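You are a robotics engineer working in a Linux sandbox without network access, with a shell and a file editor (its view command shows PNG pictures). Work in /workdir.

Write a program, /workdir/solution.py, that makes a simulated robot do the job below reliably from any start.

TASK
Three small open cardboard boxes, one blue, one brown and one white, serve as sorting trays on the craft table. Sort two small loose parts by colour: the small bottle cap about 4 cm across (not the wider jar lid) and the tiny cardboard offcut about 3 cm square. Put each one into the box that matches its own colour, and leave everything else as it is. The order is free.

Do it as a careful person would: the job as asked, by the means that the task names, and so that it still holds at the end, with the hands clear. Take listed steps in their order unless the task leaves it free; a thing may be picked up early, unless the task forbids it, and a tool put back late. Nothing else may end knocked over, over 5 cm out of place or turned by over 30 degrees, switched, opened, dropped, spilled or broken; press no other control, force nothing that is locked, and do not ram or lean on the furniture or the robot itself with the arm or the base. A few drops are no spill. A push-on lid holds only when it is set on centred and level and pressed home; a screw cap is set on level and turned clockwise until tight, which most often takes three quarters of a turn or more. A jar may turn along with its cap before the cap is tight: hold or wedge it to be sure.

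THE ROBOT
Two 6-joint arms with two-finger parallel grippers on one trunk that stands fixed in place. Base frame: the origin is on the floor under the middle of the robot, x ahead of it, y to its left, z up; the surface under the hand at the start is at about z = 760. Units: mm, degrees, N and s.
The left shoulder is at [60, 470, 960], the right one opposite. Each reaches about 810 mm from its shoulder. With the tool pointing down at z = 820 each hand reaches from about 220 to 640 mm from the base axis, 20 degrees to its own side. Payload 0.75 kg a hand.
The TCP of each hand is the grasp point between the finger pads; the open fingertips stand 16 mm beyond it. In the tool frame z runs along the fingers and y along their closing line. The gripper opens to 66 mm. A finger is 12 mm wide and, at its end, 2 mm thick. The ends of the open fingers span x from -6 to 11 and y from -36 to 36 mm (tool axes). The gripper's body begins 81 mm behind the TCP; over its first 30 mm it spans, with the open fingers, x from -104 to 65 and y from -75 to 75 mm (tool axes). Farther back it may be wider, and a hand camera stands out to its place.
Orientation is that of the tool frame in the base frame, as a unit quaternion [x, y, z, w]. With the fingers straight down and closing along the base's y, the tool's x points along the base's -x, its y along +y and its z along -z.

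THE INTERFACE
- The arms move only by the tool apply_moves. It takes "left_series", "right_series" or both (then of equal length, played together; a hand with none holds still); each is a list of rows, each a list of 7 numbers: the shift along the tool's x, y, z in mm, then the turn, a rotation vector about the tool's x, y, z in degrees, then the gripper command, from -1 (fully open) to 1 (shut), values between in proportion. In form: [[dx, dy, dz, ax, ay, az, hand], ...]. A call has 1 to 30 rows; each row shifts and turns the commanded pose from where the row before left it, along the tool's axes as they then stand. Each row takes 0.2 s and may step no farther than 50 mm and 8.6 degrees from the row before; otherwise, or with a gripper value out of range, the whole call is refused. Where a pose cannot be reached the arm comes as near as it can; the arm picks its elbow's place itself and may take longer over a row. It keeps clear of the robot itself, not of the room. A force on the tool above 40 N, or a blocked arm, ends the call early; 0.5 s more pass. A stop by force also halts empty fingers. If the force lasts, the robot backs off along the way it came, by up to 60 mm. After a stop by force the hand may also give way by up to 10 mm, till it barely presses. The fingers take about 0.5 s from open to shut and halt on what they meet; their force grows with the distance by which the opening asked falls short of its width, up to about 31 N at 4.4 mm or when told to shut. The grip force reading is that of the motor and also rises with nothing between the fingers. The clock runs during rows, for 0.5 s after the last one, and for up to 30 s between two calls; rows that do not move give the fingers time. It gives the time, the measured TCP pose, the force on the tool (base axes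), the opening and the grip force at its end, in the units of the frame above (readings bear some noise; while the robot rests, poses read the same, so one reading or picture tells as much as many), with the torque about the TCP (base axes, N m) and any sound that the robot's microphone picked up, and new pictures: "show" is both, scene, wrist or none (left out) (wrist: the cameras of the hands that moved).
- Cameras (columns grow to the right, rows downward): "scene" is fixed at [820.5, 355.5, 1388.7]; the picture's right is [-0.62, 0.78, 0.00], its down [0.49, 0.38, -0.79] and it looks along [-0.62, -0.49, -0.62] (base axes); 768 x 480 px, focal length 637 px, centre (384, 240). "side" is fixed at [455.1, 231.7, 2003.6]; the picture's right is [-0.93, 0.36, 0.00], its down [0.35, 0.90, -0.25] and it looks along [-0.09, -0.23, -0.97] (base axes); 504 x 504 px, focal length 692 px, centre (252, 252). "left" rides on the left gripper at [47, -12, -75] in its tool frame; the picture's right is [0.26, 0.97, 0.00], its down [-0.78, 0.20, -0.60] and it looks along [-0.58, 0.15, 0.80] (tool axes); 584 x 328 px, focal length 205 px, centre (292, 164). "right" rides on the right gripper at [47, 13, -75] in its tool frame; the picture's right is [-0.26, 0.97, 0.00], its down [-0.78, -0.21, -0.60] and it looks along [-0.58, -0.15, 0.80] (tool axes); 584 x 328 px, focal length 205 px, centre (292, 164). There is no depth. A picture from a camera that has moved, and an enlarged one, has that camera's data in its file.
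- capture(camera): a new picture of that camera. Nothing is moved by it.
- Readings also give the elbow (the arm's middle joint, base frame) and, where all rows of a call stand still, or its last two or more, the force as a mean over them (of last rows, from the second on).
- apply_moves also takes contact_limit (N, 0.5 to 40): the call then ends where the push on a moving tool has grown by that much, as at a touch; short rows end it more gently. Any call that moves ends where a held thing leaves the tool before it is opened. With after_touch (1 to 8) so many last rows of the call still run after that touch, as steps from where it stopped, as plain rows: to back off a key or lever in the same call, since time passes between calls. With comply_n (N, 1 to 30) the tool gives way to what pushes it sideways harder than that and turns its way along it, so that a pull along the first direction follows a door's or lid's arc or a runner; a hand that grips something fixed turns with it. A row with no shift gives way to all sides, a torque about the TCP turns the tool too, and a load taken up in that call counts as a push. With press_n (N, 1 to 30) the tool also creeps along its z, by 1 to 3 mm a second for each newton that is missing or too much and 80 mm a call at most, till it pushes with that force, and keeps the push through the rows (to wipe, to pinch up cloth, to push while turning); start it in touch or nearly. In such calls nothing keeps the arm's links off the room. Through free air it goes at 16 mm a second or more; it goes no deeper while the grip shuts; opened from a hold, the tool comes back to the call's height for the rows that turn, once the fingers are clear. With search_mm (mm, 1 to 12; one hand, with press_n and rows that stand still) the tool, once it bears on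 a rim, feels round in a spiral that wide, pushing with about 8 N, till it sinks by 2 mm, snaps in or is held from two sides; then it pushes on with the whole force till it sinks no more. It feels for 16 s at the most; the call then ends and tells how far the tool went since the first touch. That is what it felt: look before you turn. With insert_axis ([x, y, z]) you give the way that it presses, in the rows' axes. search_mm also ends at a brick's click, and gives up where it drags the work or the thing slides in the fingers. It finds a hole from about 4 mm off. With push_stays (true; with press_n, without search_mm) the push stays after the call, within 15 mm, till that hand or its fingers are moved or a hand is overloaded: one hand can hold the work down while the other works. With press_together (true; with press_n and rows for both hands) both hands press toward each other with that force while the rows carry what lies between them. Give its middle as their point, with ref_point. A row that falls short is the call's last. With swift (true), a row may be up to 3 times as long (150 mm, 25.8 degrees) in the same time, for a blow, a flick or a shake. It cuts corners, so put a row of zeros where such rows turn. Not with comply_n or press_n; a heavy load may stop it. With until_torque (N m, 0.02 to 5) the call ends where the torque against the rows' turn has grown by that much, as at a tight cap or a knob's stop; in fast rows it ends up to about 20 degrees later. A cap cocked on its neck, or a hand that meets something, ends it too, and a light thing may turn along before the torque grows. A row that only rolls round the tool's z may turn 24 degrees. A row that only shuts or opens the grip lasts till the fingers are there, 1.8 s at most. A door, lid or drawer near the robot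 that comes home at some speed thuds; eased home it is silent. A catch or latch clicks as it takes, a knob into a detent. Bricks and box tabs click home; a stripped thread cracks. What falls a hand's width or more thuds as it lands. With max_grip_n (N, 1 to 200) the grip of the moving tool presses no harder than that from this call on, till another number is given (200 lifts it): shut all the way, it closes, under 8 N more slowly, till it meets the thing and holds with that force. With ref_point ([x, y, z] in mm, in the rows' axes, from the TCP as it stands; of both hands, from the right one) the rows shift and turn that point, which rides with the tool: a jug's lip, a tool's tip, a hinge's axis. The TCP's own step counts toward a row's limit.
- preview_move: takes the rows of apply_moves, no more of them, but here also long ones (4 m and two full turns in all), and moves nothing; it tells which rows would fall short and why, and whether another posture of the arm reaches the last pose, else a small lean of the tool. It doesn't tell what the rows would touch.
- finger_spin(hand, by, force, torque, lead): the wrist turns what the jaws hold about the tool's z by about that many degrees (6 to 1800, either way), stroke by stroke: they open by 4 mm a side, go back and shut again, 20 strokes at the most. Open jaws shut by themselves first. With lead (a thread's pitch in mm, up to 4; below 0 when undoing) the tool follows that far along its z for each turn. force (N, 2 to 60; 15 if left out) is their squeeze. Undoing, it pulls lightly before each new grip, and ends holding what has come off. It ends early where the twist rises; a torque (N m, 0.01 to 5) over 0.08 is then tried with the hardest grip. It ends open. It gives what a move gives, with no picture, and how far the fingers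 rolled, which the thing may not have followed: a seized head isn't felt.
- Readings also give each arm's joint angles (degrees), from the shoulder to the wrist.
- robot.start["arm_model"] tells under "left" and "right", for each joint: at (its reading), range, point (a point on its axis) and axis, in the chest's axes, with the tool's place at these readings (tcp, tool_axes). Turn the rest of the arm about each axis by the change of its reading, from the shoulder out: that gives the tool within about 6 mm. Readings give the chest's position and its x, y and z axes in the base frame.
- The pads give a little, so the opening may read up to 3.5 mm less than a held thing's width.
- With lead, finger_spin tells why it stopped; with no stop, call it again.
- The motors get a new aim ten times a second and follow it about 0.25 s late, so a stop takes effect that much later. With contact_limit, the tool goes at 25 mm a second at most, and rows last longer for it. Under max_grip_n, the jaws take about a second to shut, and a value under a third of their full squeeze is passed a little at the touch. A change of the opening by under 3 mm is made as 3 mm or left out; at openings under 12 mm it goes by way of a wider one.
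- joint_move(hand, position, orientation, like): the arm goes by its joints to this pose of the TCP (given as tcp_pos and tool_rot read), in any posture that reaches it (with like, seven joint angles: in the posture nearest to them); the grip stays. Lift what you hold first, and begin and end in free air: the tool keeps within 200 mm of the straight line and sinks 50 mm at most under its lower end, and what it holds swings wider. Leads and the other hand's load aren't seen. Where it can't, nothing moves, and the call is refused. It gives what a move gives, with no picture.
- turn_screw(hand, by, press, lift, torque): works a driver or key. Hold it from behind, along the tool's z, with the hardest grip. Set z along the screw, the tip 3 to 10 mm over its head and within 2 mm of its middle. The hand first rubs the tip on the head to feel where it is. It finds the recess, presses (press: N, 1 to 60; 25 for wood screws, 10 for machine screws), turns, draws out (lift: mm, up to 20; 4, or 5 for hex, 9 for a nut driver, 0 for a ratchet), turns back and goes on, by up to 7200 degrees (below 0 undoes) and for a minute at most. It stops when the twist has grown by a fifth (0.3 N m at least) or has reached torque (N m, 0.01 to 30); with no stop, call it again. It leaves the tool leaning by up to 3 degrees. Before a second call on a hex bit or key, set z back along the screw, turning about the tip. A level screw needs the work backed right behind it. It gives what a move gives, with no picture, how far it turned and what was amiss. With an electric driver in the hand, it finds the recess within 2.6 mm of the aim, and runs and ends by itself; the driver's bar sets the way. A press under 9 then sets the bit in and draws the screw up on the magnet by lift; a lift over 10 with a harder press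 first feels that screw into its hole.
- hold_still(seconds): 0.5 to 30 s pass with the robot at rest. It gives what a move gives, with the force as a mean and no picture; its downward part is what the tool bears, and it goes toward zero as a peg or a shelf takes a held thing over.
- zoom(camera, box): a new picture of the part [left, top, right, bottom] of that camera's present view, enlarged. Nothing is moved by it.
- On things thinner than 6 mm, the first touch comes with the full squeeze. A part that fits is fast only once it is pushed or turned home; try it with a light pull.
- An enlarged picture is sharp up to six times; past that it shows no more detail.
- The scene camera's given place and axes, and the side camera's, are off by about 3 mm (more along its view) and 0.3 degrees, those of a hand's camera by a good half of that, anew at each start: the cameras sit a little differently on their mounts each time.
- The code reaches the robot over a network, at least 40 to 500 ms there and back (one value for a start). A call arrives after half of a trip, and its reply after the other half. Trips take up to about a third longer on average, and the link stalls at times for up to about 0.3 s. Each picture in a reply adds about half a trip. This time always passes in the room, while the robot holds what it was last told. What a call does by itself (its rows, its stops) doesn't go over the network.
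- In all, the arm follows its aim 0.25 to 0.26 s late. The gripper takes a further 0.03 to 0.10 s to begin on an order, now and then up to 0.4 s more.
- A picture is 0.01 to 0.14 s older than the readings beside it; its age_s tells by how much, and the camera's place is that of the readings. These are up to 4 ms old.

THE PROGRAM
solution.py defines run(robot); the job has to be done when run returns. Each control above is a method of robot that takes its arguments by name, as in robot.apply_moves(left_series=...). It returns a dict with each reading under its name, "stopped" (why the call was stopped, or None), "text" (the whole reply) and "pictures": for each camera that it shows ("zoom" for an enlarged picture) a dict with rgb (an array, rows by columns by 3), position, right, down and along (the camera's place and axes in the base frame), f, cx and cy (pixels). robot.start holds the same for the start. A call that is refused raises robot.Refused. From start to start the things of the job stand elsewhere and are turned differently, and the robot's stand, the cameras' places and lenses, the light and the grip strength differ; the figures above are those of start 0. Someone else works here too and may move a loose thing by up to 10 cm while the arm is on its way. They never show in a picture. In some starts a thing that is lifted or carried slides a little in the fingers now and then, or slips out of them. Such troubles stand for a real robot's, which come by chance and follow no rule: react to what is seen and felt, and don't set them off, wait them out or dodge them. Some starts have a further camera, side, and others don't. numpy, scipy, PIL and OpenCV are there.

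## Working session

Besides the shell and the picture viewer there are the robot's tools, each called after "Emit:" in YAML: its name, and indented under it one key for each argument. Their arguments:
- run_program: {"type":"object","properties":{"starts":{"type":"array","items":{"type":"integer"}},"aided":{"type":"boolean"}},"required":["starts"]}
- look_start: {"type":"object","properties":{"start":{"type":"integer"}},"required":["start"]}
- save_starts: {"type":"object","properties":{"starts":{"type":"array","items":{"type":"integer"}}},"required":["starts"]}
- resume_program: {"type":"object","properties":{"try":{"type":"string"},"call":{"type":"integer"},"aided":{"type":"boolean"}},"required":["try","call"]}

Start 0 reads:
time: 0.0
left_tcp_pos: [319.2, 155.5, 1092.7]
left_tool_rot: [0.001, 1.0, 0.004, -0.003]
left_wrist_force: [0.1, -0.1, -0.1]
left_ft_torque: [0.03, 0.05, 0.04]
left_width: 65.9
left_finger_force: 0.1
left_joint angles: [50.5, 10.5, 0.0, 70.2, 0.0, 99.8, 50.3]
left_elbow: [132.0, 383.0, 1244.0]
right_tcp_pos: [312.5, -167.4, 1103.4]
right_tool_rot: [0.0, 1.0, -0.004, -0.004]
right_wrist_force: [0.1, -0.1, -0.3]
right_ft_torque: [-0.04, 0.04, -0.03]
right_width: 65.9
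right_finger_force: 0.0
right_joint angles: [50.2, 8.2, 0.0, 71.4, 0.0, 101.1, 50.1]
right_elbow: [125.1, -392.0, 1249.1]
chest position: [0.1, 0.0, 960.0]
chest axes: [[1.0, -0.0002, 0.0], [0.0002, 1.0, 0.0], [0.0, 0.0, 1.0]]
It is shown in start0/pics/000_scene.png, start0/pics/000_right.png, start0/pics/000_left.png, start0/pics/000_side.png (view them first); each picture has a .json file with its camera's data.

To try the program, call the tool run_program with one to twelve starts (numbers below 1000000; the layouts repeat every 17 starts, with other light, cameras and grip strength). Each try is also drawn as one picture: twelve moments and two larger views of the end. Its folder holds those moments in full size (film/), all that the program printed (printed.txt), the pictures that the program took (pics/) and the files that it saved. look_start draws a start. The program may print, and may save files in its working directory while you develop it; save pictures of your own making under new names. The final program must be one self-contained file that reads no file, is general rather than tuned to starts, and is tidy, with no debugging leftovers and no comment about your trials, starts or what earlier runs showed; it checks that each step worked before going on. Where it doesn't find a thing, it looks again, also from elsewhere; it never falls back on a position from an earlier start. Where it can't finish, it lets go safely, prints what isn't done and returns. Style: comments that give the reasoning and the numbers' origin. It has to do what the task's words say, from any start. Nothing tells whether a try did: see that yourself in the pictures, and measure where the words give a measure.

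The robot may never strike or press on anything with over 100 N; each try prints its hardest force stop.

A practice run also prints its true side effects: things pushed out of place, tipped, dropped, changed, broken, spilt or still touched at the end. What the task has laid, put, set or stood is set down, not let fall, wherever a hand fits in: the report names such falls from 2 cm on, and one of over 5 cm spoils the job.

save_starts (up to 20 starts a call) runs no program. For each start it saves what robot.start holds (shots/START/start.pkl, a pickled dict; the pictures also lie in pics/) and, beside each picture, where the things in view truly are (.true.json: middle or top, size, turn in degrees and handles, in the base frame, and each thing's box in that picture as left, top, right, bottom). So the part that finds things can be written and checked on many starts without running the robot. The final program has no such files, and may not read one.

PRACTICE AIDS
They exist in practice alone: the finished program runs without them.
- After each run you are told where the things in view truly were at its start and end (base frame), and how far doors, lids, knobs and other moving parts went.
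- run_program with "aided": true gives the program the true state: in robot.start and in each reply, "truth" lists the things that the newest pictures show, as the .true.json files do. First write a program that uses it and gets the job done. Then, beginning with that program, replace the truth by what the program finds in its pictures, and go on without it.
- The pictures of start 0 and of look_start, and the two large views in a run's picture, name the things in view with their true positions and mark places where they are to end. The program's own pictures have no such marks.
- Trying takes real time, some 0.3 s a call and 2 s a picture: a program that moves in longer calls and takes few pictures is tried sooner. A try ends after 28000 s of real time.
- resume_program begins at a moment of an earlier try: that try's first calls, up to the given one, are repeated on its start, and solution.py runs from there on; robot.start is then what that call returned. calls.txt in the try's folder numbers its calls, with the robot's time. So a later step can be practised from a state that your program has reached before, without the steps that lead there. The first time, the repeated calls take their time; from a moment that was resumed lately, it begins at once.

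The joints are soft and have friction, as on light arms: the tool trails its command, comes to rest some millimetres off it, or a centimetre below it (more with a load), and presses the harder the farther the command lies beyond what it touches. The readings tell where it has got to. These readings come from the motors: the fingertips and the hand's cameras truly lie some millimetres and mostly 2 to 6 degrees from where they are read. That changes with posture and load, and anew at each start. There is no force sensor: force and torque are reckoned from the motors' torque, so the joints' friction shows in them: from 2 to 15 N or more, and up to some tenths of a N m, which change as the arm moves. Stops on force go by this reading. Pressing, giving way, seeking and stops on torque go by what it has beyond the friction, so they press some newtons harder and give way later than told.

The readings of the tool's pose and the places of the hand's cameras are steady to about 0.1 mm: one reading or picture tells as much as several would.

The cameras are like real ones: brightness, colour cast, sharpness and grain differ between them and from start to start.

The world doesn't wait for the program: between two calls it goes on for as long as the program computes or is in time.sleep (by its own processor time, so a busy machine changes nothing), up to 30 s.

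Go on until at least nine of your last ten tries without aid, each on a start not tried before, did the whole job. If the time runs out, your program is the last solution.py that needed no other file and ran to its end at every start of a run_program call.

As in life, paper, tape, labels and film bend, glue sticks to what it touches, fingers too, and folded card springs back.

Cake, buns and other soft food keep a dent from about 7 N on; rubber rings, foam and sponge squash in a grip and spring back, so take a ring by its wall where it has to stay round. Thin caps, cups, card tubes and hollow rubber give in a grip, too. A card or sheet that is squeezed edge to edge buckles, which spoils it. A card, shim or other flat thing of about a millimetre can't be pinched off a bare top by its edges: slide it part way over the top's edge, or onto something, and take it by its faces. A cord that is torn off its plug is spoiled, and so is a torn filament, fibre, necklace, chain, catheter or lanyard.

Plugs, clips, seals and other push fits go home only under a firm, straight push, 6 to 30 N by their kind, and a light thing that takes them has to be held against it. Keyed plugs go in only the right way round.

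```bash
cd /workdir; ls -laR . | head -50; cat start0/pics/*.json; nproc; python3 -V; python3 -c "import cv2, scipy, numpy; print(cv2.__version__, scipy.__version__, numpy.__version__)"; pip list 2>/dev/null
```

```text
.:
total 16
drwxr-xr-x  4 agent agent 4096 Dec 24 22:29 .
drwxr-xr-x 22 root  root  4096 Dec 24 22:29 ..
drwxr-xr-x  2 agent agent 4096 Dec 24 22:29 pics
drwxr-xr-x  3 agent agent 4096 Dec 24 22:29 start0

./pics:
total 8
drwxr-xr-x 2 agent agent 4096 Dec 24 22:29 .
drwxr-xr-x 4 agent agent 4096 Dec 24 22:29 ..

./start0:
total 12
drwxr-xr-x 3 agent agent 4096 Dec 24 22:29 .
drwxr-xr-x 4 agent agent 4096 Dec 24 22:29 ..
drwxr-xr-x 2 agent agent 4096 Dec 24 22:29 pics

./start0/pics:
total 1416
drwxr-xr-x 2 agent agent   4096 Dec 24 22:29 .
drwxr-xr-x 3 agent agent   4096 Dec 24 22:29 ..
-rw-r--r-- 1 agent agent    196 Jan  1  1970 000_left.json
-rw-r--r-- 1 agent agent 265759 Jan  1  1970 000_left.png
-rw-r--r-- 1 agent agent    198 Jan  1  1970 000_right.json
-rw-r--r-- 1 agent agent 242176 Jan  1  1970 000_right.png
-rw-r--r-- 1 agent agent    196 Jan  1  1970 000_scene.json
-rw-r--r-- 1 agent agent 533815 Jan  1  1970 000_scene.png
-rw-r--r-- 1 agent agent    196 Jan  1  1970 000_side.json
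-rw-r--r-- 1 agent agent 375879 Jan  1  1970 000_side.png
{"position": [273.0, 142.2, 1168.9], "right": [-0.2536, 0.9673, 0.0077], "down": [0.7796, 0.1997, 0.5936], "along": [0.5726, 0.1564, -0.8048], "f": 204.6, "cx": 292.0, "cy": 164.0, "age_s": 0.038}{"position": [266.4, -154.5, 1179.6], "right": [0.2561, 0.9666, -0.0103], "down": [0.7797, -0.2002, 0.5932], "along": [0.5713, -0.1599, -0.8049], "f": 204.6, "cx": 292.0, "cy": 164.0, "age_s": 0.05}{"position": [820.5, 355.5, 1388.7], "right": [-0.6213, 0.7836, 0.0], "down": [0.4853, 0.3848, -0.7851], "along": [-0.6152, -0.4878, -0.6193], "f": 637.3, "cx": 384.0, "cy": 240.0, "age_s": 0.035}{"position": [455.1, 231.7, 2003.6], "right": [-0.9322, 0.3619, 0.0], "down": [0.3506, 0.9031, -0.2479], "along": [-0.0897, -0.2311, -0.9688], "f": 692.4, "cx": 252.0, "cy": 252.0, "age_s": 0.045}2
Python 3.13.15
4.12.0 1.16.1 2.3.5
```

View /workdir/start0/pics/000_scene.png

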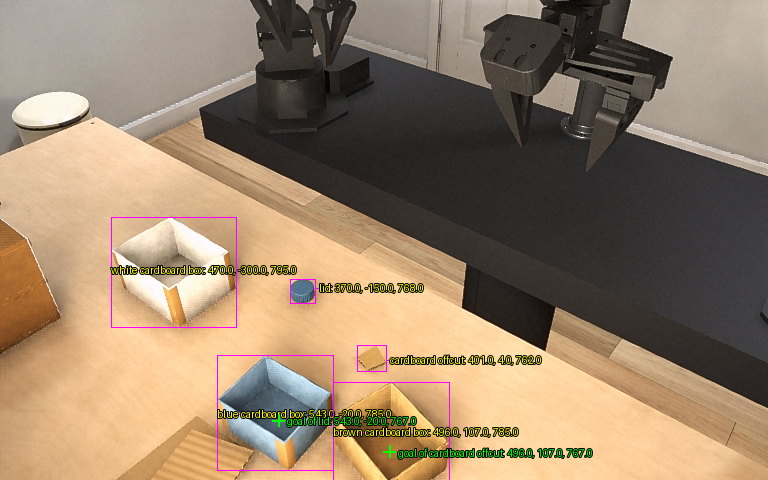

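View /workdir/start0/pics/000_right.png

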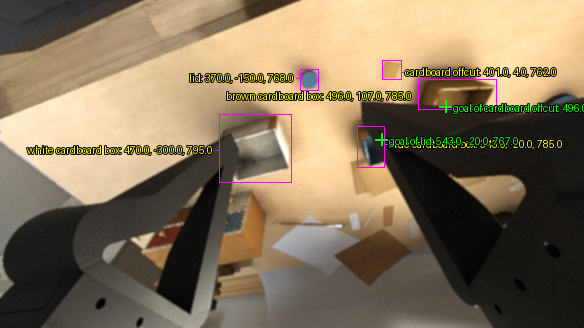

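View /workdir/start0/pics/000_left.png

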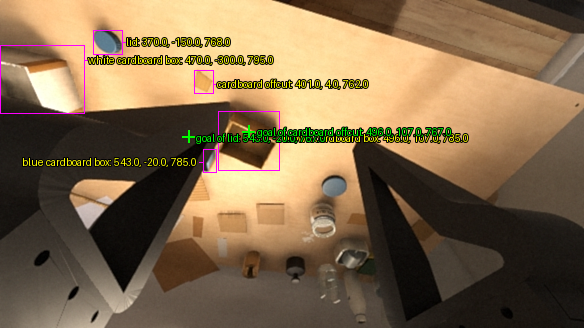

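View /workdir/start0/pics/000_side.png

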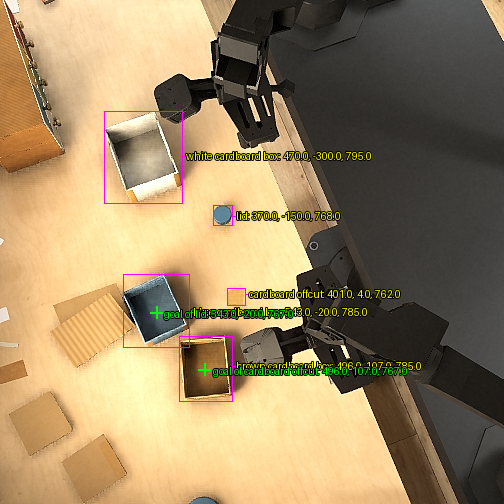

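Emit:
save_starts:
  starts: [0,1,2,3,4,5,6,7,8,9,10,11,12,13,14,15,16]

```text
shots/0: start.pkl, pics/000_scene.true.json, pics/000_right.true.json, pics/000_left.true.json, pics/000_side.true.json
shots/1: start.pkl, pics/000_scene.true.json, pics/000_right.true.json, pics/000_left.true.json, pics/000_side.true.json
shots/2: start.pkl, pics/000_scene.true.json, pics/000_right.true.json, pics/000_left.true.json, pics/000_side.true.json
shots/3: start.pkl, pics/000_scene.true.json, pics/000_right.true.json, pics/000_left.true.json, pics/000_side.true.json
shots/4: start.pkl, pics/000_scene.true.json, pics/000_right.true.json, pics/000_left.true.json, pics/000_side.true.json
shots/5: start.pkl, pics/000_scene.true.json, pics/000_right.true.json, pics/000_left.true.json, pics/000_side.true.json
shots/6: start.pkl, pics/000_scene.true.json, pics/000_right.true.json, pics/000_left.true.json, pics/000_side.true.json
shots/7: start.pkl, pics/000_scene.true.json, pics/000_right.true.json, pics/000_left.true.json, pics/000_side.true.json
shots/8: start.pkl, pics/000_scene.true.json, pics/000_right.true.json, pics/000_left.true.json, pics/000_side.true.json
shots/9: start.pkl, pics/000_scene.true.json, pics/000_right.true.json, pics/000_left.true.json, pics/000_side.true.json
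shots/10: start.pkl, pics/000_scene.true.json, pics/000_right.true.json, pics/000_left.true.json, pics/000_side.true.json
shots/11: start.pkl, pics/000_scene.true.json, pics/000_right.true.json, pics/000_left.true.json, pics/000_side.true.json
shots/12: start.pkl, pics/000_scene.true.json, pics/000_right.true.json, pics/000_left.true.json, pics/000_side.true.json
shots/13: start.pkl, pics/000_scene.true.json, pics/000_right.true.json, pics/000_left.true.json, pics/000_side.true.json
shots/14: start.pkl, pics/000_scene.true.json, pics/000_right.true.json, pics/000_left.true.json, pics/000_side.true.json
shots/15: start.pkl, pics/000_scene.true.json, pics/000_right.true.json, pics/000_left.true.json, pics/000_side.true.json
shots/16: start.pkl, pics/000_scene.true.json, pics/000_right.true.json, pics/000_left.true.json, pics/000_side.true.json
```

```bash
cd /workdir; ls shots/1 shots/1/pics; cat shots/1/pics/000_scene.true.json; echo; python3 -c "
import pickle,json
s=pickle.load(open('shots/1/start.pkl','rb'))
for k,v in s.items():
    if k!='pictures': print(k,repr(v))
for k,v in s['pictures'].items(): print(k,{a:(b if a!='rgb' else b.shape) for a,b in v.items()})
for i in range(17):
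    print('---',i)
    seen={}
    for c in ['scene','side','left','right']:
        try: t=json.load(open(f'shots/{i}/pics/000_{c}.true.json'))
        except Exception as e: print('no',c); continue
        t = t if isinstance(t,list) else t.get('things',t)
        for o in t:
            seen.setdefault(o['name'],[o,[]])[1].append(c)
    for n,(o,cs) in seen.items(): print({k:v for k,v in o.items() if k!='box'},cs)
"
```

```text
shots/1:
pics
start.pkl

shots/1/pics:
000_left.json
000_left.png
000_left.true.json
000_right.json
000_right.png
000_right.true.json
000_scene.json
000_scene.png
000_scene.true.json
000_side.json
000_side.png
000_side.true.json
{"time_s": 0.0, "things": [{"name": "lid", "centre": [320.0, -100.0, 768.0], "size": [34.0, 34.0, 16.0], "yaw": -90.0, "tilt": 0, "foot_top_z": [760.0, 776.0], "box": [347, 290, 370, 312]}, {"name": "blue cardboard box", "centre": [537.0, -152.0, 785.0], "size": [100.0, 80.0, 50.0], "yaw": 103.0, "tilt": 0, "foot_top_z": [760.0, 810.0], "box": [163, 314, 270, 404]}, {"name": "cardboard offcut", "centre": [424.0, -25.0, 762.0], "size": [31.0, 32.0, 4.0], "yaw": -99.0, "tilt": 0, "foot_top_z": [760.0, 764.0], "box": [339, 353, 368, 378]}, {"name": "brown cardboard box", "centre": [433.0, 166.0, 785.0], "size": [100.0, 80.0, 50.0], "yaw": -88.0, "tilt": 0, "foot_top_z": [760.0, 810.0], "box": [419, 371, 534, 480]}, {"name": "white cardboard box", "centre": [420.0, -250.0, 795.0], "size": [130.0, 100.0, 70.0], "yaw": -90.0, "tilt": 0, "foot_top_z": [760.0, 830.0], "box": [176, 232, 293, 329]}, {"name": "ribbed cardboard piece", "centre": [612.0, 17.0, 766.0], "size": [131.0, 82.0, 4.0], "yaw": -165.0, "tilt": 0, "foot_top_z": [764.0, 768.0], "box": [223, 422, 330, 480]}, {"name": "lid", "centre": [535.0, 385.0, 767.0], "size":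 [63.0, 63.0, 15.0], "yaw": -90.0, "tilt": 0, "foot_top_z": [760.0, 775.0]}, {"name": "smooth cardboard piece", "centre": [604.0, -9.0, 762.0], "size": [126.0, 85.0, 4.0], "yaw": 179.0, "tilt": 0, "foot_top_z": [760.0, 764.0], "box": [189, 410, 313, 480]}]}
stopped None
text 'time: 0.0\nleft_tcp_pos: [323.9, 143.8, 1024.9]\nleft_tool_rot: [0.0, 1.0, 0.004, -0.003]\nleft_wrist_force: [0.1, -0.7, 0.2]\nleft_ft_torque: [-0.01, -0.03, 0.02]\nleft_width: 66.0\nleft_finger_force: 0.1\nleft_joint angles: [51.1, 12.4, 0.0, 80.6, 0.0, 87.7, 51.0]\nleft_elbow: [137.0, 375.0, 1240.1]\nright_tcp_pos: [265.2, -117.6, 1091.7]\nright_tool_rot: [-0.001, 1.0, -0.004, -0.004]\nright_wrist_force: [0.4, -0.7, -0.9]\nright_ft_torque: [-0.05, -0.01, 0.0]\nright_width: 66.0\nright_finger_force: 0.1\nright_joint angles: [59.7, 10.7, 0.0, 70.2, 0.1, 99.8, 59.6]\nright_elbow: [118.2, -371.0, 1244.0]\nchest position: [0.0, -0.1, 960.0]\nchest axes: [[1.0, 0.0, 0.0], [0.0, 1.0, 0.0], [0.0, 0.0, 1.0]]'
time 0.0
left_tcp_pos [323.9, 143.8, 1024.9]
left_tool_rot [0.0, 1.0, 0.004, -0.003]
left_wrist_force [0.1, -0.7, 0.2]
left_ft_torque [-0.01, -0.03, 0.02]
left_width 66.0
left_finger_force 0.1
left_joint angles [51.1, 12.4, 0.0, 80.6, 0.0, 87.7, 51.0]
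left_elbow [137.0, 375.0, 1240.1]
right_tcp_pos [265.2, -117.6, 1091.7]
right_tool_rot [-0.001, 1.0, -0.004, -0.004]
right_wrist_force [0.4, -0.7, -0.9]
right_ft_torque [-0.05, -0.01, 0.0]
right_width 66.0
right_finger_force 0.1
right_joint angles [59.7, 10.7, 0.0, 70.2, 0.1, 99.8, 59.6]
right_elbow [118.2, -371.0, 1244.0]
chest position [0.0, -0.1, 960.0]
chest axes [[1.0, 0.0, 0.0], [0.0, 1.0, 0.0], [0.0, 0.0, 1.0]]
arm_model {'left': {'at': [51.06, 12.38, 0.0, 80.59, 0.02, 87.73, 50.99], 'range': [[-175.0, 175.0], [-104.0, 70.0], [0.0, 0.0], [2.0, 178.0], [-175.0, 175.0], [-105.0, 126.0], [-175.0, 175.0]], 'point': [[60.0, 470.0, -48.0], [60.0, 470.0, 0.0], [60.0, 470.0, 0.0], [137.0, 374.7, 280.3], [262.5, 219.4, 269.9], [325.3, 141.7, 264.7], [324.5, 142.7, 160.0]], 'axis': [[0.0, 0.0, -1.0], [0.7778, 0.6285, 0.0], [0.0, 0.0, 0.0], [0.7778, 0.6285, 0.0], [-0.6277, 0.7767, 0.0517], [0.7778, 0.6286, -0.0003], [0.0079, -0.0093, 0.9999]], 'slides': [False, False, False, False, False, False, False], 'tcp': [323.8, 143.6, 65.0], 'tool_axes': [[-1.0, 0.0003, 0.0071], [0.0004, 1.0, 0.0093], [-0.0071, 0.0093, -0.9999]]}, 'right': {'at': [59.73, 10.69, 0.0, 70.17, 0.14, 99.83, 59.64], 'range': [[-175.0, 175.0], [-104.0, 70.0], [0.0, 0.0], [2.0, 178.0], [-175.0, 175.0], [-105.0, 126.0], [-175.0, 175.0]], 'point': [[60.0, -470.0, -48.1], [60.0, -470.0, 0.0], [60.0, -470.0, 0.0], [117.6, -371.4, 283.7], [217.1, -200.9, 315.5], [266.9, -115.6, 331.4], [266.0, -116.6, 226.7]], 'axis': [[0.0, 0.0, 1.0], [-0.8636, 0.5041, 0.0], [0.0, 0.0, 0.0], [-0.8636, 0.5041, 0.0], [0.4977, 0.8527, 0.1589], [-0.8638, 0.5038, 0.0024], [-0.0082, -0.0092, -0.9999]], 'slides': [False, False, False, False, False, False, False], 'tcp': [265.3, -117.4, 131.7], 'tool_axes': [[-1.0, -0.0011, 0.0074], [-0.0012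, 1.0, -0.0092], [-0.0074, -0.0092, -0.9999]]}}
scene {'position': array([ 907.1,  404.1, 1360.7]), 'right': array([-0.6083,  0.7937,  0.    ]), 'down': array([ 0.4246,  0.3254, -0.8448]), 'along': array([-0.6706, -0.5139, -0.535 ]), 'f': 659.4, 'cx': 384.0, 'cy': 240.0, 'age_s': 0.113, 'rgb': (480, 768, 3)}
right {'position': array([ 218.5, -105. , 1168.1]), 'right': array([ 0.2557,  0.9667, -0.0095]), 'down': array([ 0.7814, -0.201 ,  0.5908]), 'along': array([ 0.5693, -0.1585, -0.8068]), 'f': 204.6, 'cx': 292.0, 'cy': 164.0, 'age_s': 0.111, 'rgb': (328, 584, 3)}
left {'position': array([ 277.1,  129.9, 1101.5]), 'right': array([-0.2548,  0.9669,  0.013 ]), 'down': array([0.7813, 0.1979, 0.5918]), 'along': array([ 0.5696,  0.161 , -0.806 ]), 'f': 204.6, 'cx': 292.0, 'cy': 164.0, 'age_s': 0.127, 'rgb': (328, 584, 3)}
side {'position': array([ 362.7,  -48.7, 1762.8]), 'right': array([0.9799, 0.1996, 0.    ]), 'down': array([ 0.1983, -0.9733, -0.1157]), 'along': array([-0.0231,  0.1133, -0.9933]), 'f': 507.6, 'cx': 252.0, 'cy': 252.0, 'age_s': 0.112, 'rgb': (504, 504, 3)}
--- 0
{'name': 'lid', 'centre': [370.0, -150.0, 768.0], 'size': [34.0, 34.0, 16.0], 'yaw': -90.0, 'tilt': 0, 'foot_top_z': [760.0, 776.0]} ['scene', 'side', 'left', 'right']
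{'name': 'blue cardboard box', 'centre': [543.0, -20.0, 785.0], 'size': [100.0, 80.0, 50.0], 'yaw': -86.0, 'tilt': 0, 'foot_top_z': [760.0, 810.0]} ['scene', 'side', 'left', 'right']
{'name': 'cardboard offcut', 'centre': [401.0, 4.0, 762.0], 'size': [31.0, 32.0, 4.0], 'yaw': 73.0, 'tilt': 0, 'foot_top_z': [760.0, 764.0]} ['scene', 'side', 'left', 'right']
{'name': 'brown cardboard box', 'centre': [496.0, 107.0, 785.0], 'size': [100.0, 80.0, 50.0], 'yaw': -105.0, 'tilt': 0, 'foot_top_z': [760.0, 810.0]} ['scene', 'side', 'left', 'right']
{'name': 'white cardboard box', 'centre': [470.0, -300.0, 795.0], 'size': [130.0, 100.0, 70.0], 'yaw': -90.0, 'tilt': 0, 'foot_top_z': [760.0, 830.0]} ['scene', 'side', 'left', 'right']
--- 1
{'name': 'lid', 'centre': [320.0, -100.0, 768.0], 'size': [34.0, 34.0, 16.0], 'yaw': -90.0, 'tilt': 0, 'foot_top_z': [760.0, 776.0]} ['scene', 'scene', 'side', 'side', 'left', 'left', 'right', 'right']
{'name': 'blue cardboard box', 'centre': [537.0, -152.0, 785.0], 'size': [100.0, 80.0, 50.0], 'yaw': 103.0, 'tilt': 0, 'foot_top_z': [760.0, 810.0]} ['scene', 'side', 'left', 'right']
{'name': 'cardboard offcut', 'centre': [424.0, -25.0, 762.0], 'size': [31.0, 32.0, 4.0], 'yaw': -99.0, 'tilt': 0, 'foot_top_z': [760.0, 764.0]} ['scene', 'side', 'left', 'right']
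{'name': 'brown cardboard box', 'centre': [433.0, 166.0, 785.0], 'size': [100.0, 80.0, 50.0], 'yaw': -88.0, 'tilt': 0, 'foot_top_z': [760.0, 810.0]} ['scene', 'side', 'left', 'right']
{'name': 'white cardboard box', 'centre': [420.0, -250.0, 795.0], 'size': [130.0, 100.0, 70.0], 'yaw': -90.0, 'tilt': 0, 'foot_top_z': [760.0, 830.0]} ['scene', 'side', 'left', 'right']
{'name': 'ribbed cardboard piece', 'centre': [612.0, 17.0, 766.0], 'size': [131.0, 82.0, 4.0], 'yaw': -165.0, 'tilt': 0, 'foot_top_z': [764.0, 768.0]} ['scene', 'side', 'left', 'right']
{'name': 'smooth cardboard piece', 'centre': [604.0, -9.0, 762.0], 'size': [126.0, 85.0, 4.0], 'yaw': 179.0, 'tilt': 0, 'foot_top_z': [760.0, 764.0]} ['scene', 'side', 'left', 'right']
--- 2
{'name': 'lid', 'centre': [320.0, -50.0, 768.0], 'size': [34.0, 34.0, 16.0], 'yaw': -90.0, 'tilt': 0, 'foot_top_z': [760.0, 776.0]} ['scene', 'side', 'left', 'right']
{'name': 'blue cardboard box', 'centre': [481.0, -50.0, 785.0], 'size': [100.0, 80.0, 50.0], 'yaw': -69.0, 'tilt': 0, 'foot_top_z': [760.0, 810.0]} ['scene', 'side', 'left', 'right']
{'name': 'cardboard offcut', 'centre': [295.0, 64.0, 762.0], 'size': [31.0, 32.0, 4.0], 'yaw': 133.0, 'tilt': 0, 'foot_top_z': [760.0, 764.0]} ['scene', 'side', 'left', 'right']
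{'name': 'brown cardboard box', 'centre': [470.0, 157.0, 785.0], 'size': [100.0, 80.0, 50.0], 'yaw': 157.0, 'tilt': 0, 'foot_top_z': [760.0, 810.0]} ['scene', 'side', 'left', 'right']
{'name': 'white cardboard box', 'centre': [420.0, -200.0, 795.0], 'size': [130.0, 100.0, 70.0], 'yaw': -90.0, 'tilt': 0, 'foot_top_z': [760.0, 830.0]} ['scene', 'side', 'left', 'right']
{'name': 'blue cardboard drawer', 'centre': [607.0, -326.0, 852.0], 'handles': [[546.0, -326.0, 860.0]], 'moves': 'slides', 'axis': [-1.0, 0.0, 0.0], 'now': 0.0, 'shut_open': [0.0, 82.0]} ['scene', 'side', 'left', 'right']
{'name': 'smooth cardboard piece', 'centre': [604.0, 41.0, 762.0], 'size': [126.0, 85.0, 4.0], 'yaw': 179.0, 'tilt': 0, 'foot_top_z': [760.0, 764.0]} ['scene', 'side', 'left', 'right']
{'name': 'ribbed cardboard piece', 'centre': [612.0, 67.0, 766.0], 'size': [131.0, 82.0, 4.0], 'yaw': -165.0, 'tilt': 0, 'foot_top_z': [764.0, 768.0]} ['scene', 'side', 'left', 'right']
{'name': 'white cardboard drawer', 'centre': [607.0, -326.0, 787.0], 'handles': [[546.0, -326.0, 794.0]], 'moves': 'slides', 'axis': [-1.0, 0.0, 0.0], 'now': 0.0, 'shut_open': [0.0, 82.0]} ['scene', 'side', 'left', 'right']
{'name': 'yellow cardboard drawer', 'centre': [607.0, -415.0, 852.0], 'handles': [[546.0, -415.0, 860.0]], 'moves': 'slides', 'axis': [-1.0, 0.0, 0.0], 'now': 0.0, 'shut_open': [0.0, 82.0]} ['scene', 'side', 'left', 'right']
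--- 3
{'name': 'lid', 'centre': [320.0, -100.0, 768.0], 'size': [34.0, 34.0, 16.0], 'yaw': -90.0, 'tilt': 0, 'foot_top_z': [760.0, 776.0]} ['scene', 'side', 'left', 'right']
{'name': 'blue cardboard box', 'centre': [457.0, -98.0, 785.0], 'size': [100.0, 80.0, 50.0], 'yaw': -67.0, 'tilt': 0, 'foot_top_z': [760.0, 810.0]} ['scene', 'side', 'left', 'right']
{'name': 'cardboard offcut', 'centre': [344.0, 115.0, 762.0], 'size': [31.0, 32.0, 4.0], 'yaw': 32.0, 'tilt': 0, 'foot_top_z': [760.0, 764.0]} ['scene', 'side', 'left', 'right']
{'name': 'brown cardboard box', 'centre': [425.0, 101.0, 785.0], 'size': [100.0, 80.0, 50.0], 'yaw': -103.0, 'tilt': 0, 'foot_top_z': [760.0, 810.0]} ['scene', 'side', 'left', 'right']
{'name': 'white cardboard box', 'centre': [420.0, -250.0, 795.0], 'size': [130.0, 100.0, 70.0], 'yaw': -90.0, 'tilt': 0, 'foot_top_z': [760.0, 830.0]} ['scene', 'side', 'left', 'right']
{'name': 'blue cardboard drawer', 'centre': [607.0, -376.0, 852.0], 'handles': [[546.0, -376.0, 860.0]], 'moves': 'slides', 'axis': [-1.0, 0.0, 0.0], 'now': 0.0, 'shut_open': [0.0, 82.0]} ['scene', 'side', 'left', 'right']
{'name': 'white cardboard drawer', 'centre': [607.0, -376.0, 787.0], 'handles': [[546.0, -376.0, 794.0]], 'moves': 'slides', 'axis': [-1.0, 0.0, 0.0], 'now': 0.0, 'shut_open': [0.0, 82.0]} ['scene', 'side', 'left', 'right']
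{'name': 'smooth cardboard piece', 'centre': [604.0, -9.0, 762.0], 'size': [126.0, 85.0, 4.0], 'yaw': 179.0, 'tilt': 0, 'foot_top_z': [760.0, 764.0]} ['scene', 'side', 'left', 'right']
{'name': 'ribbed cardboard piece', 'centre': [612.0, 17.0, 766.0], 'size': [131.0, 82.0, 4.0], 'yaw': -165.0, 'tilt': 0, 'foot_top_z': [764.0, 768.0]} ['scene', 'side', 'left', 'right']
{'name': 'cardboard drawer organiser', 'centre': [615.0, -465.0, 829.0], 'size': [275.0, 112.0, 138.0], 'yaw': -90.0, 'tilt': 0, 'foot_top_z': [760.0, 898.0]} ['scene', 'side', 'left', 'right']
{'name': 'green cardboard drawer', 'centre': [607.0, -465.0, 787.0], 'handles': [[546.0, -465.0, 794.0]], 'moves': 'slides', 'axis': [-1.0, 0.0, 0.0], 'now': 0.0, 'shut_open': [0.0, 82.0]} ['scene', 'side', 'left', 'right']
--- 4
{'name': 'lid', 'centre': [370.0, -150.0, 768.0], 'size': [34.0, 34.0, 16.0], 'yaw': -90.0, 'tilt': 0, 'foot_top_z': [760.0, 776.0]} ['scene', 'side', 'left', 'right']
{'name': 'blue cardboard box', 'centre': [478.0, -104.0, 785.0], 'size': [100.0, 80.0, 50.0], 'yaw': -61.0, 'tilt': 0, 'foot_top_z': [760.0, 810.0]} ['scene', 'side', 'left', 'right']
{'name': 'cardboard offcut', 'centre': [286.0, 120.0, 762.0], 'size': [31.0, 32.0, 4.0], 'yaw': -58.0, 'tilt': 0, 'foot_top_z': [760.0, 764.0]} ['scene', 'side', 'left', 'right']
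{'name': 'brown cardboard box', 'centre': [458.0, 73.0, 785.0], 'size': [100.0, 80.0, 50.0], 'yaw': 111.0, 'tilt': 0, 'foot_top_z': [760.0, 810.0]} ['scene', 'side', 'left', 'right']
{'name': 'white cardboard box', 'centre': [470.0, -300.0, 795.0], 'size': [130.0, 100.0, 70.0], 'yaw': -90.0, 'tilt': 0, 'foot_top_z': [760.0, 830.0]} ['scene', 'side', 'left', 'right']
{'name': 'smooth cardboard piece', 'centre': [654.0, -59.0, 762.0], 'size': [126.0, 85.0, 4.0], 'yaw': 179.0, 'tilt': 0, 'foot_top_z': [760.0, 764.0]} ['scene', 'side', 'left', 'right']
{'name': 'ribbed cardboard piece', 'centre': [662.0, -33.0, 766.0], 'size': [131.0, 82.0, 4.0], 'yaw': -165.0, 'tilt': 0, 'foot_top_z': [764.0, 768.0]} ['scene', 'side', 'left', 'right']
--- 5
{'name': 'lid', 'centre': [320.0, 0.0, 768.0], 'size': [34.0, 34.0, 16.0], 'yaw': -90.0, 'tilt': 0, 'foot_top_z': [760.0, 776.0]} ['scene', 'side', 'left', 'right']
{'name': 'blue cardboard box', 'centre': [417.0, -9.0, 785.0], 'size': [100.0, 80.0, 50.0], 'yaw': 48.0, 'tilt': 0, 'foot_top_z': [760.0, 810.0]} ['scene', 'side', 'left', 'right']
{'name': 'cardboard offcut', 'centre': [249.0, 109.0, 762.0], 'size': [31.0, 32.0, 4.0], 'yaw': 45.0, 'tilt': 0, 'foot_top_z': [760.0, 764.0]} ['scene', 'side', 'left', 'right']
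{'name': 'brown cardboard box', 'centre': [417.0, 159.0, 785.0], 'size': [100.0, 80.0, 50.0], 'yaw': 94.0, 'tilt': 0, 'foot_top_z': [760.0, 810.0]} ['scene', 'side', 'left', 'right']
{'name': 'white cardboard box', 'centre': [420.0, -150.0, 795.0], 'size': [130.0, 100.0, 70.0], 'yaw': -90.0, 'tilt': 0, 'foot_top_z': [760.0, 830.0]} ['scene', 'side', 'left', 'right']
{'name': 'blue cardboard drawer', 'centre': [607.0, -276.0, 852.0], 'handles': [[546.0, -276.0, 860.0]], 'moves': 'slides', 'axis': [-1.0, 0.0, 0.0], 'now': 0.0, 'shut_open': [0.0, 82.0]} ['scene', 'side', 'left', 'right']
{'name': 'white cardboard drawer', 'centre': [607.0, -276.0, 787.0], 'handles': [[546.0, -276.0, 794.0]], 'moves': 'slides', 'axis': [-1.0, 0.0, 0.0], 'now': 0.0, 'shut_open': [0.0, 82.0]} ['scene', 'side', 'left', 'right']
{'name': 'smooth cardboard piece', 'centre': [604.0, 91.0, 762.0], 'size': [126.0, 85.0, 4.0], 'yaw': 179.0, 'tilt': 0, 'foot_top_z': [760.0, 764.0]} ['scene', 'side', 'left', 'right']
{'name': 'yellow cardboard drawer', 'centre': [607.0, -365.0, 852.0], 'handles': [[546.0, -365.0, 860.0]], 'moves': 'slides', 'axis': [-1.0, 0.0, 0.0], 'now': 0.0, 'shut_open': [0.0, 82.0]} ['scene', 'side', 'left', 'right']
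{'name': 'ribbed cardboard piece', 'centre': [612.0, 117.0, 766.0], 'size': [131.0, 82.0, 4.0], 'yaw': -165.0, 'tilt': 0, 'foot_top_z': [764.0, 768.0]} ['scene', 'side', 'left', 'right']
< truncated lines 101-131 >
...z': [760.0, 776.0]} ['scene', 'scene', 'side', 'side', 'left', 'left', 'right', 'right']
{'name': 'blue cardboard box', 'centre': [502.0, -97.0, 785.0], 'size': [100.0, 80.0, 50.0], 'yaw': 163.0, 'tilt': 0, 'foot_top_z': [760.0, 810.0]} ['scene', 'side', 'left', 'right']
{'name': 'cardboard offcut', 'centre': [415.0, 129.0, 762.0], 'size': [31.0, 32.0, 4.0], 'yaw': 6.0, 'tilt': 0, 'foot_top_z': [760.0, 764.0]} ['scene', 'side', 'left', 'right']
{'name': 'brown cardboard box', 'centre': [433.0, 54.0, 785.0], 'size': [100.0, 80.0, 50.0], 'yaw': -102.0, 'tilt': 0, 'foot_top_z': [760.0, 810.0]} ['scene', 'side', 'left', 'right']
{'name': 'white cardboard box', 'centre': [470.0, -300.0, 795.0], 'size': [130.0, 100.0, 70.0], 'yaw': -90.0, 'tilt': 0, 'foot_top_z': [760.0, 830.0]} ['scene', 'side', 'left', 'right']
{'name': 'smooth cardboard piece', 'centre': [654.0, -59.0, 762.0], 'size': [126.0, 85.0, 4.0], 'yaw': 179.0, 'tilt': 0, 'foot_top_z': [760.0, 764.0]} ['scene', 'side', 'left', 'right']
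{'name': 'ribbed cardboard piece', 'centre': [662.0, -33.0, 766.0], 'size': [131.0, 82.0, 4.0], 'yaw': -165.0, 'tilt': 0, 'foot_top_z': [764.0, 768.0]} ['scene', 'side', 'left', 'right']
--- 10
{'name': 'lid', 'centre': [320.0, -100.0, 768.0], 'size': [34.0, 34.0, 16.0], 'yaw': -90.0, 'tilt': 0, 'foot_top_z': [760.0, 776.0]} ['scene', 'scene', 'side', 'side', 'left', 'left', 'right', 'right']
{'name': 'blue cardboard box', 'centre': [469.0, -85.0, 785.0], 'size': [100.0, 80.0, 50.0], 'yaw': 72.0, 'tilt': 0, 'foot_top_z': [760.0, 810.0]} ['scene', 'side', 'left', 'right']
{'name': 'cardboard offcut', 'centre': [290.0, 115.0, 762.0], 'size': [31.0, 32.0, 4.0], 'yaw': 94.0, 'tilt': 0, 'foot_top_z': [760.0, 764.0]} ['scene', 'side', 'left', 'right']
{'name': 'brown cardboard box', 'centre': [412.0, 53.0, 785.0], 'size': [100.0, 80.0, 50.0], 'yaw': -117.0, 'tilt': 0, 'foot_top_z': [760.0, 810.0]} ['scene', 'side', 'left', 'right']
{'name': 'white cardboard box', 'centre': [420.0, -250.0, 795.0], 'size': [130.0, 100.0, 70.0], 'yaw': -90.0, 'tilt': 0, 'foot_top_z': [760.0, 830.0]} ['scene', 'side', 'left', 'right']
{'name': 'blue cardboard drawer', 'centre': [607.0, -376.0, 852.0], 'handles': [[546.0, -376.0, 860.0]], 'moves': 'slides', 'axis': [-1.0, 0.0, 0.0], 'now': 0.0, 'shut_open': [0.0, 82.0]} ['scene', 'side', 'left', 'right']
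{'name': 'ribbed cardboard piece', 'centre': [612.0, 17.0, 766.0], 'size': [131.0, 82.0, 4.0], 'yaw': -165.0, 'tilt': 0, 'foot_top_z': [764.0, 768.0]} ['scene', 'side', 'left', 'right']
{'name': 'smooth cardboard piece', 'centre': [604.0, -9.0, 762.0], 'size': [126.0, 85.0, 4.0], 'yaw': 179.0, 'tilt': 0, 'foot_top_z': [760.0, 764.0]} ['scene', 'side', 'left', 'right']
{'name': 'white cardboard drawer', 'centre': [607.0, -376.0, 787.0], 'handles': [[546.0, -376.0, 794.0]], 'moves': 'slides', 'axis': [-1.0, 0.0, 0.0], 'now': 0.0, 'shut_open': [0.0, 82.0]} ['scene', 'side', 'left', 'right']
--- 11
{'name': 'lid', 'centre': [420.0, -100.0, 768.0], 'size': [34.0, 34.0, 16.0], 'yaw': -90.0, 'tilt': 0, 'foot_top_z': [760.0, 776.0]} ['scene', 'scene', 'side', 'side', 'left', 'left', 'right', 'right']
{'name': 'blue cardboard box', 'centre': [525.0, -72.0, 785.0], 'size': [100.0, 80.0, 50.0], 'yaw': 130.0, 'tilt': 0, 'foot_top_z': [760.0, 810.0]} ['scene', 'side', 'left', 'right']
{'name': 'cardboard offcut', 'centre': [365.0, 65.0, 762.0], 'size': [31.0, 32.0, 4.0], 'yaw': -8.0, 'tilt': 0, 'foot_top_z': [760.0, 764.0]} ['scene', 'side', 'left', 'right']
{'name': 'brown cardboard box', 'centre': [495.0, 71.0, 785.0], 'size': [100.0, 80.0, 50.0], 'yaw': 165.0, 'tilt': 0, 'foot_top_z': [760.0, 810.0]} ['scene', 'side', 'left', 'right']
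{'name': 'white cardboard box', 'centre': [520.0, -250.0, 795.0], 'size': [130.0, 100.0, 70.0], 'yaw': -90.0, 'tilt': 0, 'foot_top_z': [760.0, 830.0]} ['scene', 'side', 'left', 'right']
{'name': 'blue cardboard drawer', 'centre': [707.0, -376.0, 852.0], 'handles': [[646.0, -376.0, 860.0]], 'moves': 'slides', 'axis': [-1.0, 0.0, 0.0], 'now': 0.0, 'shut_open': [0.0, 82.0]} ['scene', 'side', 'left', 'right']
{'name': 'smooth cardboard piece', 'centre': [704.0, -9.0, 762.0], 'size': [126.0, 85.0, 4.0], 'yaw': 179.0, 'tilt': 0, 'foot_top_z': [760.0, 764.0]} ['scene', 'side', 'left', 'right']
{'name': 'white cardboard drawer', 'centre': [707.0, -376.0, 787.0], 'handles': [[646.0, -376.0, 794.0]], 'moves': 'slides', 'axis': [-1.0, 0.0, 0.0], 'now': 0.0, 'shut_open': [0.0, 82.0]} ['scene', 'side', 'left', 'right']
{'name': 'ribbed cardboard piece', 'centre': [712.0, 17.0, 766.0], 'size': [131.0, 82.0, 4.0], 'yaw': -165.0, 'tilt': 0, 'foot_top_z': [764.0, 768.0]} ['scene', 'side', 'left', 'right']
--- 12
{'name': 'lid', 'centre': [370.0, -100.0, 768.0], 'size': [34.0, 34.0, 16.0], 'yaw': -90.0, 'tilt': 0, 'foot_top_z': [760.0, 776.0]} ['scene', 'scene', 'side', 'side', 'left', 'left', 'right', 'right']
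{'name': 'blue cardboard box', 'centre': [472.0, -108.0, 785.0], 'size': [100.0, 80.0, 50.0], 'yaw': -1.0, 'tilt': 0, 'foot_top_z': [760.0, 810.0]} ['scene', 'side', 'left', 'right']
{'name': 'cardboard offcut', 'centre': [407.0, 24.0, 762.0], 'size': [31.0, 32.0, 4.0], 'yaw': -55.0, 'tilt': 0, 'foot_top_z': [760.0, 764.0]} ['scene', 'side', 'left', 'right']
{'name': 'brown cardboard box', 'centre': [377.0, 122.0, 785.0], 'size': [100.0, 80.0, 50.0], 'yaw': 136.0, 'tilt': 0, 'foot_top_z': [760.0, 810.0]} ['scene', 'side', 'left', 'right']
{'name': 'white cardboard box', 'centre': [470.0, -250.0, 795.0], 'size': [130.0, 100.0, 70.0], 'yaw': -90.0, 'tilt': 0, 'foot_top_z': [760.0, 830.0]} ['scene', 'side', 'left', 'right']
{'name': 'blue cardboard drawer', 'centre': [657.0, -376.0, 852.0], 'handles': [[596.0, -376.0, 860.0]], 'moves': 'slides', 'axis': [-1.0, 0.0, 0.0], 'now': 0.0, 'shut_open': [0.0, 82.0]} ['scene', 'side', 'left', 'right']
{'name': 'ribbed cardboard piece', 'centre': [662.0, 17.0, 766.0], 'size': [131.0, 82.0, 4.0], 'yaw': -165.0, 'tilt': 0, 'foot_top_z': [764.0, 768.0]} ['scene', 'side', 'left', 'right']
{'name': 'smooth cardboard piece', 'centre': [654.0, -9.0, 762.0], 'size': [126.0, 85.0, 4.0], 'yaw': 179.0, 'tilt': 0, 'foot_top_z': [760.0, 764.0]} ['scene', 'side', 'left', 'right']
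{'name': 'white cardboard drawer', 'centre': [657.0, -376.0, 787.0], 'handles': [[596.0, -376.0, 794.0]], 'moves': 'slides', 'axis': [-1.0, 0.0, 0.0], 'now': 0.0, 'shut_open': [0.0, 82.0]} ['scene', 'side', 'left', 'right']
{'name': 'cardboard drawer organiser', 'centre': [665.0, -465.0, 829.0], 'size': [275.0, 112.0, 138.0], 'yaw': -90.0, 'tilt': 0, 'foot_top_z': [760.0, 898.0]} ['scene', 'side', 'left', 'right']
--- 13
{'name': 'lid', 'centre': [370.0, -150.0, 768.0], 'size': [34.0, 34.0, 16.0], 'yaw': -90.0, 'tilt': 0, 'foot_top_z': [760.0, 776.0]} ['scene', 'scene', 'side', 'side', 'left', 'left', 'right', 'right']
{'name': 'blue cardboard box', 'centre': [436.0, -27.0, 785.0], 'size': [100.0, 80.0, 50.0], 'yaw': 71.0, 'tilt': 0, 'foot_top_z': [760.0, 810.0]} ['scene', 'side', 'left', 'right']
{'name': 'cardboard offcut', 'centre': [305.0, -45.0, 762.0], 'size': [31.0, 32.0, 4.0], 'yaw': -23.0, 'tilt': 0, 'foot_top_z': [760.0, 764.0]} ['scene', 'side', 'left', 'right']
{'name': 'brown cardboard box', 'centre': [415.0, 126.0, 785.0], 'size': [100.0, 80.0, 50.0], 'yaw': 137.0, 'tilt': 0, 'foot_top_z': [760.0, 810.0]} ['scene', 'side', 'left', 'right']
{'name': 'white cardboard box', 'centre': [470.0, -300.0, 795.0], 'size': [130.0, 100.0, 70.0], 'yaw': -90.0, 'tilt': 0, 'foot_top_z': [760.0, 830.0]} ['scene', 'side', 'left', 'right']
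--- 14
{'name': 'lid', 'centre': [420.0, -100.0, 768.0], 'size': [34.0, 34.0, 16.0], 'yaw': -90.0, 'tilt': 0, 'foot_top_z': [760.0, 776.0]} ['scene', 'scene', 'side', 'side', 'left', 'left', 'right', 'right']
{'name': 'blue cardboard box', 'centre': [520.0, -37.0, 785.0], 'size': [100.0, 80.0, 50.0], 'yaw': 14.0, 'tilt': 0, 'foot_top_z': [760.0, 810.0]} ['scene', 'side', 'left', 'right']
{'name': 'cardboard offcut', 'centre': [373.0, 104.0, 762.0], 'size': [31.0, 32.0, 4.0], 'yaw': -117.0, 'tilt': 0, 'foot_top_z': [760.0, 764.0]} ['scene', 'side', 'left', 'right']
{'name': 'brown cardboard box', 'centre': [458.0, 96.0, 785.0], 'size': [100.0, 80.0, 50.0], 'yaw': -13.0, 'tilt': 0, 'foot_top_z': [760.0, 810.0]} ['scene', 'side', 'left', 'right']
{'name': 'white cardboard box', 'centre': [520.0, -250.0, 795.0], 'size': [130.0, 100.0, 70.0], 'yaw': -90.0, 'tilt': 0, 'foot_top_z': [760.0, 830.0]} ['scene', 'side', 'left', 'right']
{'name': 'blue cardboard drawer', 'centre': [707.0, -376.0, 852.0], 'handles': [[646.0, -376.0, 860.0]], 'moves': 'slides', 'axis': [-1.0, 0.0, 0.0], 'now': 0.0, 'shut_open': [0.0, 82.0]} ['scene', 'side', 'left', 'right']
{'name': 'ribbed cardboard piece', 'centre': [712.0, 17.0, 766.0], 'size': [131.0, 82.0, 4.0], 'yaw': -165.0, 'tilt': 0, 'foot_top_z': [764.0, 768.0]} ['scene', 'side', 'left', 'right']
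{'name': 'smooth cardboard piece', 'centre': [704.0, -9.0, 762.0], 'size': [126.0, 85.0, 4.0], 'yaw': 179.0, 'tilt': 0, 'foot_top_z': [760.0, 764.0]} ['scene', 'side', 'left', 'right']
{'name': 'white cardboard drawer', 'centre': [707.0, -376.0, 787.0], 'handles': [[646.0, -376.0, 794.0]], 'moves': 'slides', 'axis': [-1.0, 0.0, 0.0], 'now': 0.0, 'shut_open': [0.0, 82.0]} ['scene', 'side', 'left', 'right']
--- 15
{'name': 'lid', 'centre': [320.0, -100.0, 768.0], 'size': [34.0, 34.0, 16.0], 'yaw': -90.0, 'tilt': 0, 'foot_top_z': [760.0, 776.0]} ['scene', 'scene', 'side', 'side', 'left', 'left', 'right', 'right']
{'name': 'blue cardboard box', 'centre': [484.0, -71.0, 785.0], 'size': [100.0, 80.0, 50.0], 'yaw': -88.0, 'tilt': 0, 'foot_top_z': [760.0, 810.0]} ['scene', 'side', 'left', 'right']
{'name': 'cardboard offcut', 'centre': [395.0, 10.0, 762.0], 'size': [31.0, 32.0, 4.0], 'yaw': 91.0, 'tilt': 0, 'foot_top_z': [760.0, 764.0]} ['scene', 'side', 'left', 'right']
{'name': 'brown cardboard box', 'centre': [461.0, 150.0, 785.0], 'size': [100.0, 80.0, 50.0], 'yaw': -67.0, 'tilt': 0, 'foot_top_z': [760.0, 810.0]} ['scene', 'side', 'left', 'right']
{'name': 'white cardboard box', 'centre': [420.0, -250.0, 795.0], 'size': [130.0, 100.0, 70.0], 'yaw': -90.0, 'tilt': 0, 'foot_top_z': [760.0, 830.0]} ['scene', 'side', 'left', 'right']
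{'name': 'blue cardboard drawer', 'centre': [607.0, -376.0, 852.0], 'handles': [[546.0, -376.0, 860.0]], 'moves': 'slides', 'axis': [-1.0, 0.0, 0.0], 'now': 0.0, 'shut_open': [0.0, 82.0]} ['scene', 'side', 'left', 'right']
{'name': 'smooth cardboard piece', 'centre': [604.0, -9.0, 762.0], 'size': [126.0, 85.0, 4.0], 'yaw': 179.0, 'tilt': 0, 'foot_top_z': [760.0, 764.0]} ['scene', 'side', 'left', 'right']
{'name': 'white cardboard drawer', 'centre': [607.0, -376.0, 787.0], 'handles': [[546.0, -376.0, 794.0]], 'moves': 'slides', 'axis': [-1.0, 0.0, 0.0], 'now': 0.0, 'shut_open': [0.0, 82.0]} ['scene', 'side', 'left', 'right']
{'name': 'ribbed cardboard piece', 'centre': [612.0, 17.0, 766.0], 'size': [131.0, 82.0, 4.0], 'yaw': -165.0, 'tilt': 0, 'foot_top_z': [764.0, 768.0]} ['scene', 'side', 'left', 'right']
{'name': 'glue jar', 'centre': [640.0, 385.0, 794.0], 'size': [72.0, 72.0, 68.0], 'yaw': -90.0, 'tilt': 0, 'foot_top_z': [760.0, 828.0]} ['scene', 'side', 'left', 'right']
{'name': 'yellow cardboard drawer', 'centre': [607.0, -465.0, 852.0], 'handles': [[546.0, -465.0, 860.0]], 'moves': 'slides', 'axis': [-1.0, 0.0, 0.0], 'now': 0.0, 'shut_open': [0.0, 82.0]} ['scene', 'side', 'left', 'right']
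{'name': 'taped cardboard square', 'centre': [684.0, 244.0, 762.0], 'size': [85.0, 80.0, 5.0], 'yaw': -167.0, 'tilt': 0, 'foot_top_z': [760.0, 765.0]} ['scene', 'side', 'left', 'right']
{'name': 'cardboard drawer organiser', 'centre': [615.0, -465.0, 829.0], 'size': [275.0, 112.0, 138.0], 'yaw': -90.0, 'tilt': 0, 'foot_top_z': [760.0, 898.0]} ['scene', 'side', 'left', 'right']
{'name': 'narrow card strip', 'centre': [477.0, 524.0, 761.0], 'size': [84.0, 7.0, 2.0], 'yaw': -94.0, 'tilt': 0, 'foot_top_z': [760.0, 761.0]} ['scene', 'side', 'left', 'right']
{'name': 'green cardboard drawer', 'centre': [607.0, -465.0, 787.0], 'handles': [[546.0, -465.0, 794.0]], 'moves': 'slides', 'axis': [-1.0, 0.0, 0.0], 'now': 0.0, 'shut_open': [0.0, 82.0]} ['scene', 'side', 'left', 'right']
--- 16
{'name': 'lid', 'centre': [370.0, -150.0, 768.0], 'size': [34.0, 34.0, 16.0], 'yaw': -90.0, 'tilt': 0, 'foot_top_z': [760.0, 776.0]} ['scene', 'scene', 'side', 'side', 'left', 'left', 'right', 'right']
{'name': 'blue cardboard box', 'centre': [415.0, -48.0, 785.0], 'size': [100.0, 80.0, 50.0], 'yaw': -37.0, 'tilt': 0, 'foot_top_z': [760.0, 810.0]} ['scene', 'side', 'left', 'right']
{'name': 'cardboard offcut', 'centre': [282.0, 92.0, 762.0], 'size': [31.0, 32.0, 4.0], 'yaw': -133.0, 'tilt': 0, 'foot_top_z': [760.0, 764.0]} ['scene', 'side', 'left', 'right']
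{'name': 'brown cardboard box', 'centre': [464.0, 124.0, 785.0], 'size': [100.0, 80.0, 50.0], 'yaw': 107.0, 'tilt': 0, 'foot_top_z': [760.0, 810.0]} ['scene', 'side', 'left', 'right']
{'name': 'white cardboard box', 'centre': [470.0, -300.0, 795.0], 'size': [130.0, 100.0, 70.0], 'yaw': -90.0, 'tilt': 0, 'foot_top_z': [760.0, 830.0]} ['scene', 'side', 'left', 'right']
{'name': 'narrow card strip', 'centre': [527.0, 474.0, 761.0], 'size': [84.0, 7.0, 2.0], 'yaw': -94.0, 'tilt': 0, 'foot_top_z': [760.0, 761.0]} ['scene', 'scene', 'side', 'side', 'left', 'left', 'right', 'right']
{'name': 'glue jar', 'centre': [690.0, 335.0, 794.0], 'size': [72.0, 72.0, 68.0], 'yaw': -90.0, 'tilt': 0, 'foot_top_z': [760.0, 828.0]} ['scene', 'side', 'left', 'right']
{'name': 'smooth cardboard piece', 'centre': [654.0, -59.0, 762.0], 'size': [126.0, 85.0, 4.0], 'yaw': 179.0, 'tilt': 0, 'foot_top_z': [760.0, 764.0]} ['scene', 'side', 'left', 'right']
{'name': 'ribbed cardboard piece', 'centre': [662.0, -33.0, 766.0], 'size': [131.0, 82.0, 4.0], 'yaw': -165.0, 'tilt': 0, 'foot_top_z': [764.0, 768.0]} ['scene', 'side', 'left', 'right']
{'name': 'blue cardboard drawer', 'centre': [657.0, -425.0, 852.0], 'handles': [[596.0, -425.0, 860.0]], 'moves': 'slides', 'axis': [-1.0, 0.0, 0.0], 'now': 0.0, 'shut_open': [0.0, 82.0]} ['scene', 'side', 'left', 'right']
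{'name': 'taped cardboard square', 'centre': [734.0, 195.0, 762.0], 'size': [85.0, 80.0, 5.0], 'yaw': -167.0, 'tilt': 0, 'foot_top_z': [760.0, 765.0]} ['scene', 'side', 'left', 'right']
{'name': 'gummed tape strip', 'centre': [615.0, 485.0, 761.0], 'corners': [[641.0, 529.0, 763.0], [593.0, 531.0, 763.0], [589.0, 441.0, 763.0], [637.0, 439.0, 763.0]], 'top_z': 763.0, 'own_corners': [[593.0, 531.0, 763.0], [589.0, 441.0, 763.0], [637.0, 439.0, 763.0], [641.0, 529.0, 763.0]], 'lies_open': 1.0} ['scene', 'side', 'left', 'right']
{'name': 'white cardboard drawer', 'centre': [657.0, -425.0, 787.0], 'handles': [[596.0, -425.0, 794.0]], 'moves': 'slides', 'axis': [-1.0, 0.0, 0.0], 'now': 0.0, 'shut_open': [0.0, 82.0]} ['scene', 'side', 'left', 'right']
```

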